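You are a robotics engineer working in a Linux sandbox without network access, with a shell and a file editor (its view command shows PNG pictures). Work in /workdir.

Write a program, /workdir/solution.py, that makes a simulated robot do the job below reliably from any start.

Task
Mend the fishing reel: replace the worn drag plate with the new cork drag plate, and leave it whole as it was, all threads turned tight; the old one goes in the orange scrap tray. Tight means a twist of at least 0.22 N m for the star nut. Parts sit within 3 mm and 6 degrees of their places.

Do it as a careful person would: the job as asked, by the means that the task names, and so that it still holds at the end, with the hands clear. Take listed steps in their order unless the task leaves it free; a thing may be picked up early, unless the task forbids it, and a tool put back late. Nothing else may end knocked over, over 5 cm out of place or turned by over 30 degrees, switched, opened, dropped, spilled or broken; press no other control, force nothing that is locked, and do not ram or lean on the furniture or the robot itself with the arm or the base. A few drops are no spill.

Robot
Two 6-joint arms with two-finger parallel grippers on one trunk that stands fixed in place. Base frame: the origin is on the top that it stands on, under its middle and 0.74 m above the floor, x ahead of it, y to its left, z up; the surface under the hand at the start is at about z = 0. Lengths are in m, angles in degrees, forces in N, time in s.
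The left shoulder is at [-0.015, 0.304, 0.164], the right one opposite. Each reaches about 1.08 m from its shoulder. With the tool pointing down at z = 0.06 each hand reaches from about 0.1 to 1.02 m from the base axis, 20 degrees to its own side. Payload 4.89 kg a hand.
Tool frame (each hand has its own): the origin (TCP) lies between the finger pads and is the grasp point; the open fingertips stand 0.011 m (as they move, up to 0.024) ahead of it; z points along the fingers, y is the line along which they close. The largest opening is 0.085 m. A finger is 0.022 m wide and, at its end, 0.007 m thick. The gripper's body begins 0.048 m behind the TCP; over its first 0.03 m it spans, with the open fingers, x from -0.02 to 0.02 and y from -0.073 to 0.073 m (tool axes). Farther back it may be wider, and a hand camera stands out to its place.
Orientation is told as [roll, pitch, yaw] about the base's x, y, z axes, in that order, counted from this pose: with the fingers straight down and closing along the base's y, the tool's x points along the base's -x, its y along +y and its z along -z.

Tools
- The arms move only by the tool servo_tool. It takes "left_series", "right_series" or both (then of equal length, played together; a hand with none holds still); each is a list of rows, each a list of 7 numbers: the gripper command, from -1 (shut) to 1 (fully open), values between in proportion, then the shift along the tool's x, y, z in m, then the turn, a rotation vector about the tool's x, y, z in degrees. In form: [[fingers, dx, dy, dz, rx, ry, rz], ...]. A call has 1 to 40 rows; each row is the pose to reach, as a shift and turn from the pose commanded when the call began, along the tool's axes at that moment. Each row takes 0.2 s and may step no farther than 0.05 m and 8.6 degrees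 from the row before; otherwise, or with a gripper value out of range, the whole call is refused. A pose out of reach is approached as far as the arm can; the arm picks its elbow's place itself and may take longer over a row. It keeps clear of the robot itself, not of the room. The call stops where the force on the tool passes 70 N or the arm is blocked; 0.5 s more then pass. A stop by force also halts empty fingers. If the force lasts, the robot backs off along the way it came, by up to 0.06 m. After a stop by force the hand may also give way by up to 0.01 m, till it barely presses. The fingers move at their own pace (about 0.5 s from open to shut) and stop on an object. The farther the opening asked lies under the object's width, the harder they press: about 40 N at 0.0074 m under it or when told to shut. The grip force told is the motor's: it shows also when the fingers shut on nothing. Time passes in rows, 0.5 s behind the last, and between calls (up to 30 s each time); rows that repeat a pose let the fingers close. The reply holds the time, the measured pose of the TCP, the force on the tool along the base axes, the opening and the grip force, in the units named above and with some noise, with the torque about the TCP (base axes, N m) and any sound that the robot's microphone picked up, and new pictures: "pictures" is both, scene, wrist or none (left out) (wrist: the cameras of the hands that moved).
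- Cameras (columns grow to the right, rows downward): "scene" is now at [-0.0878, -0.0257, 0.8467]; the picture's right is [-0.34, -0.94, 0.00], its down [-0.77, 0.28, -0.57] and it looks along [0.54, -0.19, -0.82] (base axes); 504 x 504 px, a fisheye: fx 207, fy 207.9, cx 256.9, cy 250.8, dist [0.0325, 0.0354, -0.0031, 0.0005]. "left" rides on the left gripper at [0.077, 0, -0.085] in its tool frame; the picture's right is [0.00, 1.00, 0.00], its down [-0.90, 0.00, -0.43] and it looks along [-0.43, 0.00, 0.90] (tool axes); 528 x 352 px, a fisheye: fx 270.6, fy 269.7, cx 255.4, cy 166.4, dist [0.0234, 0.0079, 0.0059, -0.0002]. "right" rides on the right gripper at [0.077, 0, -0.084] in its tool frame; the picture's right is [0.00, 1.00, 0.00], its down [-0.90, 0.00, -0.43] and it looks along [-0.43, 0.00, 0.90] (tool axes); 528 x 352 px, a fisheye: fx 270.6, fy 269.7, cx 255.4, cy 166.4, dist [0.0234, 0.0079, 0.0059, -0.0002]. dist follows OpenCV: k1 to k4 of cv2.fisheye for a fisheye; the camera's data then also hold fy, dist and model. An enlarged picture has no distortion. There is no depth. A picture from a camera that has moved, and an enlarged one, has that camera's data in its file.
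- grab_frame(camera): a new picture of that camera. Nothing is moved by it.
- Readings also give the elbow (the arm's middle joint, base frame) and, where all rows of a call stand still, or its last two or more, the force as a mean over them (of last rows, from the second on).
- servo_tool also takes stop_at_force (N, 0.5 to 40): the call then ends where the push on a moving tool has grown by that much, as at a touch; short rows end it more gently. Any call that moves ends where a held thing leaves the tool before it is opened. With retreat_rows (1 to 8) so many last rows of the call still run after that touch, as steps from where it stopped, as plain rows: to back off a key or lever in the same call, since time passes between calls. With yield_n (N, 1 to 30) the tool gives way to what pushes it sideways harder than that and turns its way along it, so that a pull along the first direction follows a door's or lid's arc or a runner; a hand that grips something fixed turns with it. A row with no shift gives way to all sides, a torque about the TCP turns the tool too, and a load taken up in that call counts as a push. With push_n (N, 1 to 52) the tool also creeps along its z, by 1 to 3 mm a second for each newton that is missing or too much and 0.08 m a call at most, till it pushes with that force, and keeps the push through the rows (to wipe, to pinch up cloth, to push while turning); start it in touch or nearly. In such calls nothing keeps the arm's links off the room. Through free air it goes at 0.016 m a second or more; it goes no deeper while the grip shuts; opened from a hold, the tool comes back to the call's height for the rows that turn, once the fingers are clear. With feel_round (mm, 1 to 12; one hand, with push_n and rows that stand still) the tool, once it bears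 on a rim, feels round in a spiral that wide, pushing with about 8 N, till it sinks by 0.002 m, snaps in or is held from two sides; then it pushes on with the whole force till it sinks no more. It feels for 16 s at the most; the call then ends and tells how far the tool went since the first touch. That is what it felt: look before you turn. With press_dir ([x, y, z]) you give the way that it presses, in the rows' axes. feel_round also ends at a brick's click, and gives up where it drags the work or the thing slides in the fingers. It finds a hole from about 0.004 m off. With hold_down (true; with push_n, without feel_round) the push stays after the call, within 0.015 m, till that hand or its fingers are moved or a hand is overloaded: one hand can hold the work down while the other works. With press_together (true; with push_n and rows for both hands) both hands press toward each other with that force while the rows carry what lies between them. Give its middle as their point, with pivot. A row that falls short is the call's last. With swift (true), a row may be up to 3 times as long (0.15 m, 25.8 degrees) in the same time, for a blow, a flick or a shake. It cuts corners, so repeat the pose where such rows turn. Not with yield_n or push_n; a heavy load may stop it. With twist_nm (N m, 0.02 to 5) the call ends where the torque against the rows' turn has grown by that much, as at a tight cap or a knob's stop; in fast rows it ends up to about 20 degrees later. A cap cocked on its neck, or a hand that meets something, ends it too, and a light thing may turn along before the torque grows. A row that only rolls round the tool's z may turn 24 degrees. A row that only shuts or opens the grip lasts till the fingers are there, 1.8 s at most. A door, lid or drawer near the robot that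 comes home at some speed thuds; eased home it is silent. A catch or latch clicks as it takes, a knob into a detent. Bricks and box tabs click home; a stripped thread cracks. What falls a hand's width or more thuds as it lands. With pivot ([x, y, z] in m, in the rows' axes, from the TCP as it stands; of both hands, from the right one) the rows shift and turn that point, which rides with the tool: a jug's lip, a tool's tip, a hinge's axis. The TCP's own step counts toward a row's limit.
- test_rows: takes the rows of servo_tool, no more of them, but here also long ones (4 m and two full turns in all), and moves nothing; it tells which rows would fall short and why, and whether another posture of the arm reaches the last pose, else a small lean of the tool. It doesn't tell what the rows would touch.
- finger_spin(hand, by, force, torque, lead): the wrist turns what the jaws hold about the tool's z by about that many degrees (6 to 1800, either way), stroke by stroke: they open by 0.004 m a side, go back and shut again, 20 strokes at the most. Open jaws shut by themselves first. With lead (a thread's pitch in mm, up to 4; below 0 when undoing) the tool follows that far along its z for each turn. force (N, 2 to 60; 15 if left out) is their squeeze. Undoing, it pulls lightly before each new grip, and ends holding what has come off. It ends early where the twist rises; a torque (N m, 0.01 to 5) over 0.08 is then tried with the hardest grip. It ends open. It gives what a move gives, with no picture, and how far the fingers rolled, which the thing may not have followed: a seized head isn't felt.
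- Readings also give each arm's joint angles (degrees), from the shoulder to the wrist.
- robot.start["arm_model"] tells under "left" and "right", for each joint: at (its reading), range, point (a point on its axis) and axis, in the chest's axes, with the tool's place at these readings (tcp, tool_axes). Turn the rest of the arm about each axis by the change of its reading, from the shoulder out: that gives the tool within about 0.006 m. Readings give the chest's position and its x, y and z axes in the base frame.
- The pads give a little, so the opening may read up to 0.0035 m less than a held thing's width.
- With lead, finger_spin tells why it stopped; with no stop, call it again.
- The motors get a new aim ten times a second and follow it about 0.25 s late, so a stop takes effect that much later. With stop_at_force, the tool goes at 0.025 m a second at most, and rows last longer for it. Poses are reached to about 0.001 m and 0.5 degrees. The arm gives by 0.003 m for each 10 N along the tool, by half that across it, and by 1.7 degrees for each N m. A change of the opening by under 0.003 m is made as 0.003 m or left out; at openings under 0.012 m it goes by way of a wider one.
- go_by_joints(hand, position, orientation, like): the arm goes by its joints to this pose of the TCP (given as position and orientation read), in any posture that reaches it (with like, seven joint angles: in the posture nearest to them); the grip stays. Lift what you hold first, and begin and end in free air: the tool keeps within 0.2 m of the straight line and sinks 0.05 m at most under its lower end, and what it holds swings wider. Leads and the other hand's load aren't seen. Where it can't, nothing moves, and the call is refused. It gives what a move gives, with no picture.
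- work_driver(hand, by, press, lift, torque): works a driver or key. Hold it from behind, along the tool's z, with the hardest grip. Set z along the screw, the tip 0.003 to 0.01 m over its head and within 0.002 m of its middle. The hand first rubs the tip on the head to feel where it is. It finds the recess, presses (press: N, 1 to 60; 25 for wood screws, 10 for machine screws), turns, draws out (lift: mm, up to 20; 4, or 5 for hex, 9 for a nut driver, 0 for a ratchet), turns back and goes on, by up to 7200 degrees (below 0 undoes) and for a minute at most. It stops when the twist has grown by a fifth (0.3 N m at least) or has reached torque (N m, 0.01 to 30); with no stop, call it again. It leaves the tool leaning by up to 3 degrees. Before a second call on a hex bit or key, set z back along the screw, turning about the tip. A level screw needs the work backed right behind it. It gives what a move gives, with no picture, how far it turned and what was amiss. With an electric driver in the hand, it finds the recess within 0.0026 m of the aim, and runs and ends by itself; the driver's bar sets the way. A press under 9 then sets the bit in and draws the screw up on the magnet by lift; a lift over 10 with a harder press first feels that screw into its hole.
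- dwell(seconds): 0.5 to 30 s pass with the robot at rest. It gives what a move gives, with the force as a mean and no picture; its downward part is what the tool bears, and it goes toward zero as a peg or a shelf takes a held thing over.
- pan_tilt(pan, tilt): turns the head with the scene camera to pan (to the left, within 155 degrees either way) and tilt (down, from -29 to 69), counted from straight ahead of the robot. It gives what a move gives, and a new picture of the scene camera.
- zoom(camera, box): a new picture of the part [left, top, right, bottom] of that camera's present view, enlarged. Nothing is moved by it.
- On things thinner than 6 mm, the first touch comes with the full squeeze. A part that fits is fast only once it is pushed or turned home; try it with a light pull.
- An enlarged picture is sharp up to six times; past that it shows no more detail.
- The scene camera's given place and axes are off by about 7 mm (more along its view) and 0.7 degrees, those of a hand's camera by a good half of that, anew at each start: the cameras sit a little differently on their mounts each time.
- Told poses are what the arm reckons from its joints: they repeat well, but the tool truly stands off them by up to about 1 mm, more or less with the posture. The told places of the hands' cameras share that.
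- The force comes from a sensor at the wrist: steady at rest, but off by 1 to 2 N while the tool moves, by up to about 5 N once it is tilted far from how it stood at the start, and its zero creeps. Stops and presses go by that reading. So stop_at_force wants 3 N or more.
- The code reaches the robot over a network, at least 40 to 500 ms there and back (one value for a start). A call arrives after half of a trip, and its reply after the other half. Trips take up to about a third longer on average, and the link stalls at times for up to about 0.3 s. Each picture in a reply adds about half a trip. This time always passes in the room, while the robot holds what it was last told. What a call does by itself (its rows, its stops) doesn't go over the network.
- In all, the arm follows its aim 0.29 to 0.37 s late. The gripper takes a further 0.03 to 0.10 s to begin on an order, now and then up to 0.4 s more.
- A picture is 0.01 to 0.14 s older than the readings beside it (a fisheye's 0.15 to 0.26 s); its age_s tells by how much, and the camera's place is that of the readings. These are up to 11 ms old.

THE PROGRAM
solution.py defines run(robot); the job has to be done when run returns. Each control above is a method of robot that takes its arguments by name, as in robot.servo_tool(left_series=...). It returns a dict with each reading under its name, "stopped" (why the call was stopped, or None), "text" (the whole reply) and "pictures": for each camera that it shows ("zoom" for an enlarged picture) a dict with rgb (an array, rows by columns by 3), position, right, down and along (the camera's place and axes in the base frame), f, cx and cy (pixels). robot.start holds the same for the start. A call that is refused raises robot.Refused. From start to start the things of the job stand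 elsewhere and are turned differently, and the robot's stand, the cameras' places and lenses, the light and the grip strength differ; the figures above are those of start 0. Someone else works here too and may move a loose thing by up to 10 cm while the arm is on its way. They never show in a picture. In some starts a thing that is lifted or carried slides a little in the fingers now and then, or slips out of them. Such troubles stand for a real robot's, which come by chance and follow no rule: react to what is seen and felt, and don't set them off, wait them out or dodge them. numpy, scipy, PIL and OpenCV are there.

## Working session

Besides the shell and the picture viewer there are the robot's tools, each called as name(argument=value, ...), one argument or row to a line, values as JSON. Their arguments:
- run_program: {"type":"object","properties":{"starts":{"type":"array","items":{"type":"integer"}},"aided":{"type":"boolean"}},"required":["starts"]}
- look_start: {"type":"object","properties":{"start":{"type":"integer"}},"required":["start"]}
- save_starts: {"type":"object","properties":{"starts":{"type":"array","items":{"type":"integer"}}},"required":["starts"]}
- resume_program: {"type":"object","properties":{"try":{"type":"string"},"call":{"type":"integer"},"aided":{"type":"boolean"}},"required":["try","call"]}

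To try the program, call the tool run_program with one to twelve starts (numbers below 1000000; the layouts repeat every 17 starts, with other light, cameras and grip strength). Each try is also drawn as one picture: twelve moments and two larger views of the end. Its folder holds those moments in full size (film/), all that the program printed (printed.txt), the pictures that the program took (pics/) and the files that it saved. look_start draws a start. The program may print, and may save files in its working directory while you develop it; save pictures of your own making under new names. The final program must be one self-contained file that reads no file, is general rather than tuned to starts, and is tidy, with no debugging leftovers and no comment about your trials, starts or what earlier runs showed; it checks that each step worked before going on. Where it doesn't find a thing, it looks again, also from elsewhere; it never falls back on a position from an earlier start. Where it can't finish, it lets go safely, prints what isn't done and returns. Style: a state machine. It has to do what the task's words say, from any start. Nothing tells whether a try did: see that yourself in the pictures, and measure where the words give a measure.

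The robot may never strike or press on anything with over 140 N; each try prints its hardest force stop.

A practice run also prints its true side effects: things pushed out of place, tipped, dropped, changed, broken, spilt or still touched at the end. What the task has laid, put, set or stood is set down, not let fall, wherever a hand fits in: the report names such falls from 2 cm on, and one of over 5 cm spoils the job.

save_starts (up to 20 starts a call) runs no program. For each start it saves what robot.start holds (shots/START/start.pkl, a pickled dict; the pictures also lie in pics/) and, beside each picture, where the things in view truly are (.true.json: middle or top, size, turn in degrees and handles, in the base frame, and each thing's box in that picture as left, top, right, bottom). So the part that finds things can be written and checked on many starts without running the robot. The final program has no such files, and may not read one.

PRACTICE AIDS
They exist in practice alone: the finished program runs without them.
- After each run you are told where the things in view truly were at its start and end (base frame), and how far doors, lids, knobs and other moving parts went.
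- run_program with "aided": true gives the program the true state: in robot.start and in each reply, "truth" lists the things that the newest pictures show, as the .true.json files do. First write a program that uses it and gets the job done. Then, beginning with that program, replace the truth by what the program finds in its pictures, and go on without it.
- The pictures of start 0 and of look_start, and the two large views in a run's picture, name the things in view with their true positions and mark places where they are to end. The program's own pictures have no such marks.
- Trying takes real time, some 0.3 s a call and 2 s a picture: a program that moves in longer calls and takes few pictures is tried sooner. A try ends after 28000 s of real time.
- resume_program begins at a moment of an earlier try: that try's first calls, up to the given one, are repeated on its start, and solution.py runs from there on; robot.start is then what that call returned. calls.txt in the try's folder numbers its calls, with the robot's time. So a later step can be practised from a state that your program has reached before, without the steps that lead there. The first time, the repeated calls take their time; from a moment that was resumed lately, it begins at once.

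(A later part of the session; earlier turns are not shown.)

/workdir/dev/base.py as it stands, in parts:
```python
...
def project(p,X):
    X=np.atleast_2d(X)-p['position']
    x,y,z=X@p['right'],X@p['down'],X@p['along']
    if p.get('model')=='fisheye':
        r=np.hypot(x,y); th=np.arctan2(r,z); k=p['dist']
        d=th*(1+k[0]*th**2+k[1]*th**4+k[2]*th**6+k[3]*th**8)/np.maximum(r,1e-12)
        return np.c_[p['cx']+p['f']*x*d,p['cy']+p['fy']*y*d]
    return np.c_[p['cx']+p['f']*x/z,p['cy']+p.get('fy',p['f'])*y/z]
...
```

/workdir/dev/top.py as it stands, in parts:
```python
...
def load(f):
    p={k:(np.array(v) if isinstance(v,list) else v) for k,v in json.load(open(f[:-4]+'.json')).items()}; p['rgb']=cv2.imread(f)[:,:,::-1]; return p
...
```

run_program(
  starts=[0,1,2,3,4,6,8,10,11,13,15,16],
  aided=true,
)

```text
start 0: the program ran to its end; ended at 26 s after 16 calls; force stops 0; side effects: none; picture: runs/016_start0/film.png
truly, at the start (base frame, m): new cork drag plate middle [0.234, -0.204, 0.005], turned 114.0 degrees; reel spool middle [0.18, -0.102, 0.072], turned -45.0 degrees; brass collar middle [0.18, -0.102, 0.097], turned -45.0 degrees; star nut middle [0.18, -0.102, 0.109], turned -45.0 degrees; scrap top [0.364, -0.412, 0.004], turned -47.0 degrees; reel leaflet middle [0.37, 0.003, 0.133], turned -47.0 degrees; blue fishing line spool middle [0.742, -0.191, 0.011], turned -45.0 degrees; orange scrap tray middle [0.364, -0.412, 0.01], turned -47.0 degrees
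truly, at the end (base frame, m): new cork drag plate middle [0.234, -0.204, 0.005], turned 114.0 degrees; reel spool middle [0.18, -0.102, 0.072], turned -45.0 degrees; brass collar middle [0.18, -0.102, 0.097], turned -45.0 degrees; star nut middle [0.18, -0.102, 0.109], turned -45.0 degrees; scrap top [0.364, -0.412, 0.004], turned -47.0 degrees; reel leaflet middle [0.37, 0.003, 0.133], turned -47.0 degrees; orange scrap tray middle [0.364, -0.412, 0.01], turned -47.0 degrees

start 1: the program ran to its end; ended at 26 s after 16 calls; force stops 0; side effects: none; picture: runs/016_start1/film.png
truly, at the start (base frame, m): new cork drag plate middle [0.166, -0.323, 0.005], turned 158.0 degrees; reel spool middle [0.251, -0.173, 0.072], turned -45.0 degrees; brass collar middle [0.251, -0.173, 0.097], turned -45.0 degrees; star nut middle [0.251, -0.173, 0.109], turned -45.0 degrees; scrap top [0.473, -0.453, 0.004], turned -31.0 degrees; reel leaflet middle [0.427, 0.029, 0.133], turned -34.0 degrees; orange scrap tray middle [0.473, -0.453, 0.01], turned -31.0 degrees
truly, at the end (base frame, m): new cork drag plate middle [0.166, -0.323, 0.005], turned 158.0 degrees; reel spool middle [0.251, -0.173, 0.072], turned -45.0 degrees; brass collar middle [0.251, -0.173, 0.097], turned -45.0 degrees; star nut middle [0.251, -0.173, 0.109], turned -45.0 degrees; scrap top [0.473, -0.453, 0.004], turned -31.0 degrees; reel leaflet middle [0.427, 0.029, 0.133], turned -34.0 degrees; orange scrap tray middle [0.473, -0.453, 0.01], turned -31.0 degrees

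start 2: the program ran to its end; ended at 25 s after 16 calls; force stops 0; side effects: none; picture: runs/016_start2/film.png
truly, at the start (base frame, m): new cork drag plate middle [0.21, -0.312, 0.005], turned -141.0 degrees; reel spool middle [0.251, -0.173, 0.072], turned -45.0 degrees; brass collar middle [0.251, -0.173, 0.097], turned -45.0 degrees; star nut middle [0.251, -0.173, 0.109], turned -45.0 degrees; scrap top [0.45, -0.386, 0.004], turned -51.0 degrees; blue fishing line spool middle [0.813, -0.262, 0.011], turned -45.0 degrees; reel leaflet middle [0.472, 0.055, 0.133], turned -31.0 degrees; orange scrap tray middle [0.45, -0.386, 0.01], turned -51.0 degrees
truly, at the end (base frame, m): new cork drag plate middle [0.21, -0.312, 0.005], turned -141.0 degrees; reel spool middle [0.251, -0.173, 0.072], turned -45.0 degrees; brass collar middle [0.251, -0.173, 0.097], turned -45.0 degrees; star nut middle [0.251, -0.173, 0.109], turned -45.0 degrees; scrap top [0.45, -0.386, 0.004], turned -51.0 degrees; reel leaflet middle [0.472, 0.055, 0.133], turned -31.0 degrees; orange scrap tray middle [0.45, -0.386, 0.01], turned -51.0 degrees

start 3: the program ran to its end; ended at 27 s after 16 calls; force stops 0; side effects: none; picture: runs/016_start3/film.png
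truly, at the start (base frame, m): new cork drag plate middle [0.242, -0.333, 0.005], turned -58.0 degrees; reel spool middle [0.251, -0.173, 0.072], turned -45.0 degrees; brass collar middle [0.251, -0.173, 0.097], turned -45.0 degrees; star nut middle [0.251, -0.173, 0.109], turned -45.0 degrees; scrap top [0.566, -0.314, 0.004], turned -30.0 degrees; reel leaflet middle [0.511, 0.038, 0.133], turned -46.0 degrees; orange scrap tray middle [0.566, -0.314, 0.01], turned -30.0 degrees
truly, at the end (base frame, m): new cork drag plate middle [0.242, -0.333, 0.005], turned -58.0 degrees; reel spool middle [0.251, -0.173, 0.072], turned -45.0 degrees; brass collar middle [0.251, -0.173, 0.097], turned -45.0 degrees; star nut middle [0.251, -0.173, 0.109], turned -45.0 degrees; scrap top [0.566, -0.314, 0.004], turned -30.0 degrees; reel leaflet middle [0.511, 0.038, 0.133], turned -46.0 degrees; orange scrap tray middle [0.566, -0.314, 0.01], turned -30.0 degrees

start 4: the program ran to its end; ended at 28 s after 16 calls; force stops 0; side effects: none; picture: runs/016_start4/film.png
truly, at the start (base frame, m): new cork drag plate middle [0.074, -0.278, 0.005], turned -114.0 degrees; reel spool middle [0.18, -0.102, 0.072], turned -45.0 degrees; brass collar middle [0.18, -0.102, 0.097], turned -45.0 degrees; star nut middle [0.18, -0.102, 0.109], turned -45.0 degrees; scrap top [0.307, -0.201, 0.004], turned -89.0 degrees; reel leaflet middle [0.39, 0.008, 0.133], turned -42.0 degrees; orange scrap tray middle [0.307, -0.201, 0.01], turned -89.0 degrees
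truly, at the end (base frame, m): new cork drag plate middle [0.074, -0.278, 0.005], turned -114.0 degrees; reel spool middle [0.18, -0.102, 0.072], turned -45.0 degrees; brass collar middle [0.18, -0.102, 0.097], turned -45.0 degrees; star nut middle [0.18, -0.102, 0.109], turned -45.0 degrees; scrap top [0.307, -0.201, 0.004], turned -89.0 degrees; orange scrap tray middle [0.307, -0.201, 0.01], turned -89.0 degrees; reel leaflet middle [0.39, 0.008, 0.133], turned -42.0 degrees

start 6: the program ran to its end; ended at 24 s after 16 calls; force stops 0; side effects: none; picture: runs/016_start6/film.png
truly, at the start (base frame, m): new cork drag plate middle [0.255, -0.245, 0.005], turned -8.0 degrees; reel spool middle [0.305, -0.1, 0.072], turned -90.0 degrees; brass collar middle [0.305, -0.1, 0.097], turned -90.0 degrees; star nut middle [0.305, -0.1, 0.109], turned -90.0 degrees; scrap top [0.425, -0.449, 0.004], turned -85.0 degrees; blue fishing line spool middle [0.64, -0.56, 0.011], turned -90.0 degrees; reel leaflet middle [0.616, -0.103, 0.133], turned -103.0 degrees; orange scrap tray middle [0.425, -0.449, 0.01], turned -85.0 degrees
truly, at the end (base frame, m): new cork drag plate middle [0.255, -0.245, 0.005], turned -8.0 degrees; reel spool middle [0.305, -0.1, 0.072], turned -90.0 degrees; brass collar middle [0.305, -0.1, 0.097], turned -90.0 degrees; star nut middle [0.305, -0.1, 0.109], turned -90.0 degrees; scrap top [0.425, -0.449, 0.004], turned -85.0 degrees; reel leaflet middle [0.616, -0.103, 0.133], turned -103.0 degrees; orange scrap tray middle [0.425, -0.449, 0.01], turned -85.0 degrees

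start 8: the program ran to its end; ended at 26 s after 16 calls; force stops 0; side effects: none; picture: runs/016_start8/film.png
truly, at the start (base frame, m): new cork drag plate middle [0.091, -0.048, 0.005], turned -162.0 degrees; reel spool middle [0.18, -0.102, 0.072], turned -45.0 degrees; brass collar middle [0.18, -0.102, 0.097], turned -45.0 degrees; star nut middle [0.18, -0.102, 0.109], turned -45.0 degrees; scrap top [0.262, -0.331, 0.004], turned 47.0 degrees; reel leaflet middle [0.308, 0.075, 0.133], turned -36.0 degrees; blue fishing line spool middle [0.742, -0.191, 0.011], turned -45.0 degrees; orange scrap tray middle [0.262, -0.331, 0.01], turned 47.0 degrees
truly, at the end (base frame, m): new cork drag plate middle [0.091, -0.048, 0.005], turned -162.0 degrees; reel spool middle [0.18, -0.102, 0.072], turned -45.0 degrees; brass collar middle [0.18, -0.102, 0.097], turned -45.0 degrees; star nut middle [0.18, -0.102, 0.109], turned -45.0 degrees; scrap top [0.262, -0.331, 0.004], turned 47.0 degrees; reel leaflet middle [0.308, 0.075, 0.133], turned -36.0 degrees; orange scrap tray middle [0.262, -0.331, 0.01], turned 47.0 degrees

start 10: the program ran to its end; ended at 23 s after 16 calls; force stops 0; side effects: none; picture: runs/016_start10/film.png
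truly, at the start (base frame, m): new cork drag plate middle [0.355, -0.026, 0.005], turned 111.0 degrees; reel spool middle [0.305, -0.15, 0.072], turned -90.0 degrees; brass collar middle [0.305, -0.15, 0.097], turned -90.0 degrees; star nut middle [0.305, -0.15, 0.109], turned -90.0 degrees; scrap top [0.251, -0.287, 0.004], turned 172.0 degrees; reel leaflet middle [0.588, -0.167, 0.133], turned -99.0 degrees; blue fishing line spool middle [0.64, -0.61, 0.011], turned -90.0 degrees
truly, at the end (base frame, m): new cork drag plate middle [0.355, -0.026, 0.005], turned 111.0 degrees; reel spool middle [0.305, -0.15, 0.072], turned -90.0 degrees; brass collar middle [0.305, -0.15, 0.097], turned -90.0 degrees; star nut middle [0.305, -0.15, 0.109], turned -90.0 degrees; scrap top [0.251, -0.287, 0.004], turned 172.0 degrees; orange scrap tray middle [0.251, -0.287, 0.01], turned 172.0 degrees; reel leaflet middle [0.588, -0.167, 0.133], turned -99.0 degrees

start 11: the program ran to its end; ended at 24 s after 16 calls; force stops 0; side effects: none; picture: runs/016_start11/film.png
truly, at the start (base frame, m): new cork drag plate middle [0.166, -0.28, 0.005], turned 26.0 degrees; reel spool middle [0.251, -0.173, 0.072], turned -45.0 degrees; brass collar middle [0.251, -0.173, 0.097], turned -45.0 degrees; star nut middle [0.251, -0.173, 0.109], turned -45.0 degrees; scrap top [0.245, -0.386, 0.004], turned 151.0 degrees; reel leaflet middle [0.508, 0.049, 0.133], turned -48.0 degrees
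truly, at the end (base frame, m): new cork drag plate middle [0.166, -0.28, 0.005], turned 26.0 degrees; reel spool middle [0.251, -0.173, 0.072], turned -45.0 degrees; brass collar middle [0.251, -0.173, 0.097], turned -45.0 degrees; star nut middle [0.251, -0.173, 0.109], turned -45.0 degrees; scrap top [0.245, -0.386, 0.004], turned 151.0 degrees; orange scrap tray middle [0.245, -0.386, 0.01], turned 151.0 degrees; reel leaflet middle [0.508, 0.049, 0.133], turned -48.0 degrees

start 13: the program ran to its end; ended at 23 s after 16 calls; force stops 0; side effects: none; picture: runs/016_start13/film.png
truly, at the start (base frame, m): new cork drag plate middle [0.282, -0.245, 0.005], turned -86.0 degrees; reel spool middle [0.305, -0.15, 0.072], turned -90.0 degrees; brass collar middle [0.305, -0.15, 0.097], turned -90.0 degrees; star nut middle [0.305, -0.15, 0.109], turned -90.0 degrees; scrap top [0.118, -0.213, 0.004], turned -27.0 degrees; reel leaflet middle [0.647, -0.122, 0.133], turned -85.0 degrees; orange scrap tray middle [0.118, -0.213, 0.01], turned -27.0 degrees
truly, at the end (base frame, m): new cork drag plate middle [0.282, -0.245, 0.005], turned -86.0 degrees; reel spool middle [0.305, -0.15, 0.072], turned -90.0 degrees; brass collar middle [0.305, -0.15, 0.097], turned -90.0 degrees; star nut middle [0.305, -0.15, 0.109], turned -90.0 degrees; scrap top [0.118, -0.213, 0.004], turned -27.0 degrees; orange scrap tray middle [0.118, -0.213, 0.01], turned -27.0 degrees; reel leaflet middle [0.647, -0.122, 0.133], turned -85.0 degrees

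start 15: the program ran to its end; ended at 30 s after 16 calls; force stops 0; side effects: none; picture: runs/016_start15/film.png
truly, at the start (base frame, m): new cork drag plate middle [0.374, -0.213, 0.005], turned -74.0 degrees; reel spool middle [0.18, -0.102, 0.072], turned -45.0 degrees; brass collar middle [0.18, -0.102, 0.097], turned -45.0 degrees; star nut middle [0.18, -0.102, 0.109], turned -45.0 degrees; scrap top [0.218, -0.322, 0.004], turned 0.0 degrees; reel leaflet middle [0.421, -0.029, 0.133], turned -47.0 degrees; orange scrap tray middle [0.218, -0.322, 0.01], turned 0.0 degrees
truly, at the end (base frame, m): new cork drag plate middle [0.374, -0.213, 0.005], turned -74.0 degrees; reel spool middle [0.18, -0.102, 0.072], turned -45.0 degrees; brass collar middle [0.18, -0.102, 0.097], turned -45.0 degrees; star nut middle [0.18, -0.102, 0.109], turned -45.0 degrees; scrap top [0.218, -0.322, 0.004], turned 0.0 degrees; reel leaflet middle [0.421, -0.029, 0.133], turned -47.0 degrees; orange scrap tray middle [0.218, -0.322, 0.01], turned 0.0 degrees

start 16: the program ran to its end; ended at 25 s after 16 calls; force stops 0; side effects: none; picture: runs/016_start16/film.png
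truly, at the start (base frame, m): new cork drag plate middle [0.198, -0.337, 0.005], turned -119.0 degrees; reel spool middle [0.305, -0.15, 0.072], turned -90.0 degrees; brass collar middle [0.305, -0.15, 0.097], turned -90.0 degrees; star nut middle [0.305, -0.15, 0.109], turned -90.0 degrees; scrap top [0.332, -0.506, 0.004], turned -86.0 degrees; blue fishing line spool middle [0.64, -0.61, 0.011], turned -90.0 degrees; orange scrap tray middle [0.332, -0.506, 0.01], turned -86.0 degrees; reel leaflet middle [0.576, -0.243, 0.133], turned -103.0 degrees
truly, at the end (base frame, m): new cork drag plate middle [0.198, -0.337, 0.005], turned -119.0 degrees; reel spool middle [0.305, -0.15, 0.072], turned -90.0 degrees; brass collar middle [0.305, -0.15, 0.097], turned -90.0 degrees; star nut middle [0.305, -0.15, 0.109], turned -90.0 degrees; scrap top [0.332, -0.506, 0.004], turned -86.0 degrees; reel leaflet middle [0.576, -0.243, 0.133], turned -103.0 degrees; orange scrap tray middle [0.332, -0.506, 0.01], turned -86.0 degrees
```

```bash
cd /workdir; python3 - <<'EOF'
import pickle,glob,numpy as np,cv2
fs=sorted(glob.glob('runs/016_*/data.pkl'),key=lambda f:int(f.split('start')[1].split('/')[0]))
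D=[pickle.load(open(f,'rb')) for f in fs]
def m(key,w,cols):
    ims=[cv2.resize(d[key][0]['rgb'],None,fx=w/d[key][0]['rgb'].shape[1],fy=w/d[key][0]['rgb'].shape[1],interpolation=cv2.INTER_AREA) for d in D]
    return np.vstack([np.hstack(ims[i:i+cols]) for i in range(0,len(ims),cols)])[:,:,::-1]
cv2.imwrite('pics/m.png',m('scene_zoom',380,4)); cv2.imwrite('pics/m2.png',m('w0',400,4))
for k in D[0]:
    if k!='truth': print(k,D[0][k][0]['rgb'].shape,D[0][k][0]['f'],D[0][k][2])
EOF
```

```text
scene (504, 504, 3) 207.0 [-32.4, -14.9, 0.0, 98.4, 83.4, 90.0, -32.4]
scene_zoom (504, 504, 3) 404.0 [-32.4, -14.9, 0.0, 98.4, 83.4, 90.0, -32.4]
w0 (352, 528, 3) 270.6 [-10.6, -13.6, 0.0, 101.5, 63.5, 94.7, -9.6]
w1 (352, 528, 3) 270.6 [25.6, -16.9, 0.0, 104.0, 68.2, 96.4, -18.2]
c0 (528, 528, 3) 905.3 [45.9, -22.6, 0.0, 129.5, 106.9, 89.8, -1.3]
c1 (528, 528, 3) 687.3 [46.1, -19.0, 0.0, 135.3, 116.2, 90.0, -101.2]
c2 (528, 528, 3) 686.4 [46.0, -19.1, 0.0, 135.4, 116.4, 90.0, -1.4]
c3 (528, 528, 3) 687.3 [46.1, -19.0, 0.0, 135.3, 116.3, 90.0, 98.7]
c4 (528, 528, 3) 701.3 [34.5, -15.6, 0.0, 131.7, 102.3, 75.5, 45.6]
```

View /workdir/pics/m.png

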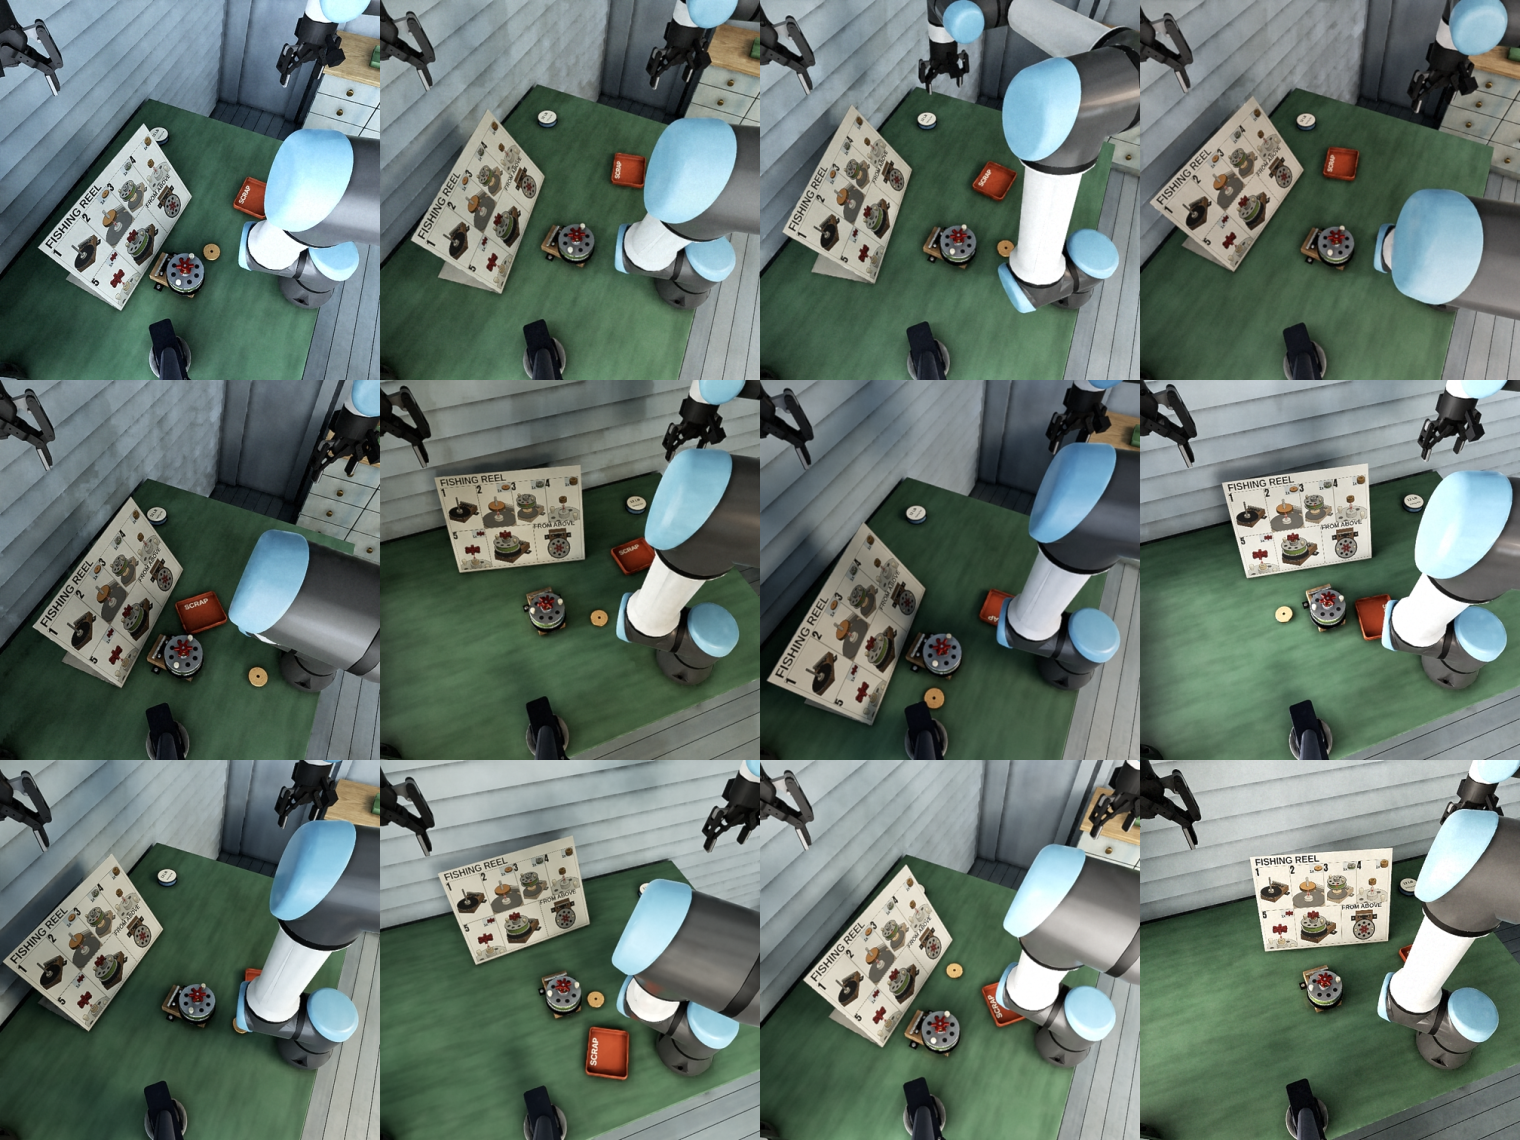

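View /workdir/pics/m2.png

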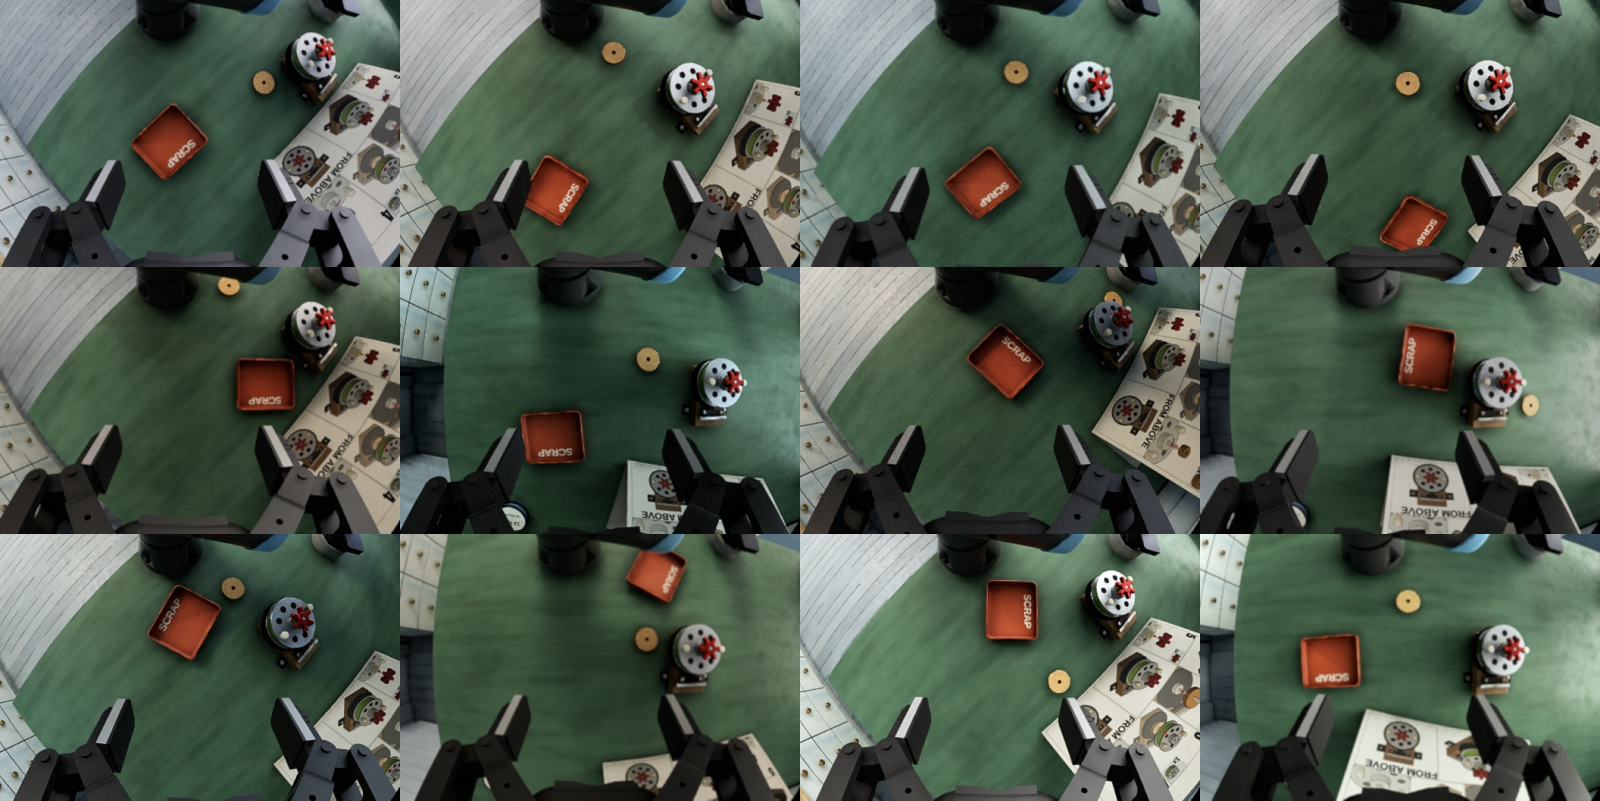

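```bash
cd /workdir; cat > dev/ds.py <<'EOF'
import pickle,glob,numpy as np,cv2,sys
sys.path.insert(0,'/workdir/dev')
def dataset(pat='runs/016_*/data.pkl'):
    fs=sorted(glob.glob('/workdir/'+pat),key=lambda f:int(f.split('start')[1].split('/')[0]))
    return {int(f.split('start')[1].split('/')[0]):pickle.load(open(f,'rb')) for f in fs}
def grid(ims,cols,out='/workdir/pics/m.png',w=None):
    if w: ims=[cv2.resize(i,None,fx=w/i.shape[1],fy=w/i.shape[1],interpolation=cv2.INTER_AREA) for i in ims]
    ims=[np.dstack([i]*3) if i.ndim==2 else i for i in ims]
    H=max(i.shape[0] for i in ims); W=max(i.shape[1] for i in ims)
    ims=[np.pad(i,((0,H-i.shape[0]),(0,W-i.shape[1]),(0,0))) for i in ims]
    ims+=[ims[0]*0]*(-len(ims)%cols)
    cv2.imwrite(out,np.vstack([np.hstack(ims[i:i+cols]) for i in range(0,len(ims),cols)]).astype(np.uint8)[:,:,::-1])
EOF
python3 - <<'EOF'
import sys; sys.path.insert(0,'dev')
from ds import *; from base import project
D=dataset()
def hsv(c): 
    h=cv2.cvtColor(np.float32(c).reshape(1,1,3)/255,cv2.COLOR_RGB2HSV)[0,0]; return '%4.0f %.2f %.2f'%((h[0]+60)%360-60,h[1],h[2])
for s,d in D.items():
    T=d['truth']
    for key in ('scene_zoom','w0'):
        p=d[key][0]; im=p['rgb']
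        def samp(X,r,n=200):
            rng=np.random.default_rng(0); a=rng.uniform(0,6.3,n); rr=r*np.sqrt(rng.uniform(0.1,1,n))
            uv=project(p,np.array(X)+np.c_[rr*np.cos(a),rr*np.sin(a),0*a]).astype(int); uv=np.clip(uv,0,[im.shape[1]-1,im.shape[0]-1])
            return np.median(im[uv[:,1],uv[:,0]],0)
        f=im.astype(float); g=(f[...,1]>f[...,0]*1.15)&(f[...,1]>f[...,2]*1.05)&(f[...,1]>30)
        c=np.array(T['star nut']['centre']); y=np.radians(T['star nut']['yaw']+90)
        if key=='w0' or s in(0,8,13,15): print(s,key[:2],'tab',hsv(np.median(im[g],0)),'|cork',hsv(samp(T['new cork drag plate']['centre'],0.018)),'|tray',hsv(samp(T['scrap']['top'],0.03)),'|nut',hsv(samp(c+[0,0,0.005],0.012)))
grid([d[k][0]['rgb'] for s,d in D.items() if s in (1,6,8,16) for k in ('c0','c1','c2','c3','c4')],5,w=300)
EOF
```

```text
0 sc tab  153 0.37 0.35 |cork   37 0.44 0.60 |tray   13 0.73 0.57 |nut   -4 0.70 0.31
0 w0 tab  144 0.31 0.32 |cork   34 0.47 0.59 |tray   13 0.76 0.54 |nut    3 0.65 0.71
1 w0 tab  120 0.25 0.35 |cork   33 0.53 0.62 |tray   13 0.77 0.63 |nut    4 0.74 0.71
2 w0 tab  138 0.32 0.33 |cork   36 0.51 0.62 |tray   14 0.76 0.57 |nut    3 0.74 0.66
3 w0 tab  128 0.28 0.33 |cork   35 0.52 0.73 |tray   13 0.79 0.58 |nut    4 0.77 0.65
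4 w0 tab  114 0.29 0.27 |cork   34 0.52 0.80 |tray   12 0.82 0.43 |nut    4 0.73 0.67
6 w0 tab  138 0.34 0.30 |cork   39 0.47 0.60 |tray   13 0.78 0.38 |nut    2 0.73 0.56
8 sc tab  131 0.33 0.25 |cork   32 0.56 0.67 |tray  -10 0.45 0.40 |nut   -1 0.84 0.24
8 w0 tab  123 0.29 0.28 |cork   32 0.49 0.59 |tray   13 0.79 0.55 |nut   -1 0.74 0.25
10 w0 tab  125 0.27 0.35 |cork   40 0.33 0.87 |tray   12 0.79 0.47 |nut    3 0.77 0.53
11 w0 tab  136 0.32 0.31 |cork   37 0.48 0.49 |tray   13 0.74 0.51 |nut    1 0.88 0.25
13 sc tab  124 0.29 0.39 |cork   36 0.52 0.75 |tray   14 0.75 0.76 |nut    0 0.31 0.31
13 w0 tab  115 0.29 0.33 |cork   32 0.59 0.53 |tray   15 0.70 0.69 |nut    4 0.79 0.49
15 sc tab  122 0.28 0.39 |cork   38 0.45 0.89 |tray    8 0.29 0.50 |nut    4 0.80 0.38
15 w0 tab  126 0.28 0.42 |cork   39 0.44 0.89 |tray   13 0.75 0.62 |nut    4 0.61 0.87
16 w0 tab  128 0.30 0.38 |cork   40 0.45 0.84 |tray   15 0.76 0.66 |nut    4 0.78 0.59
```

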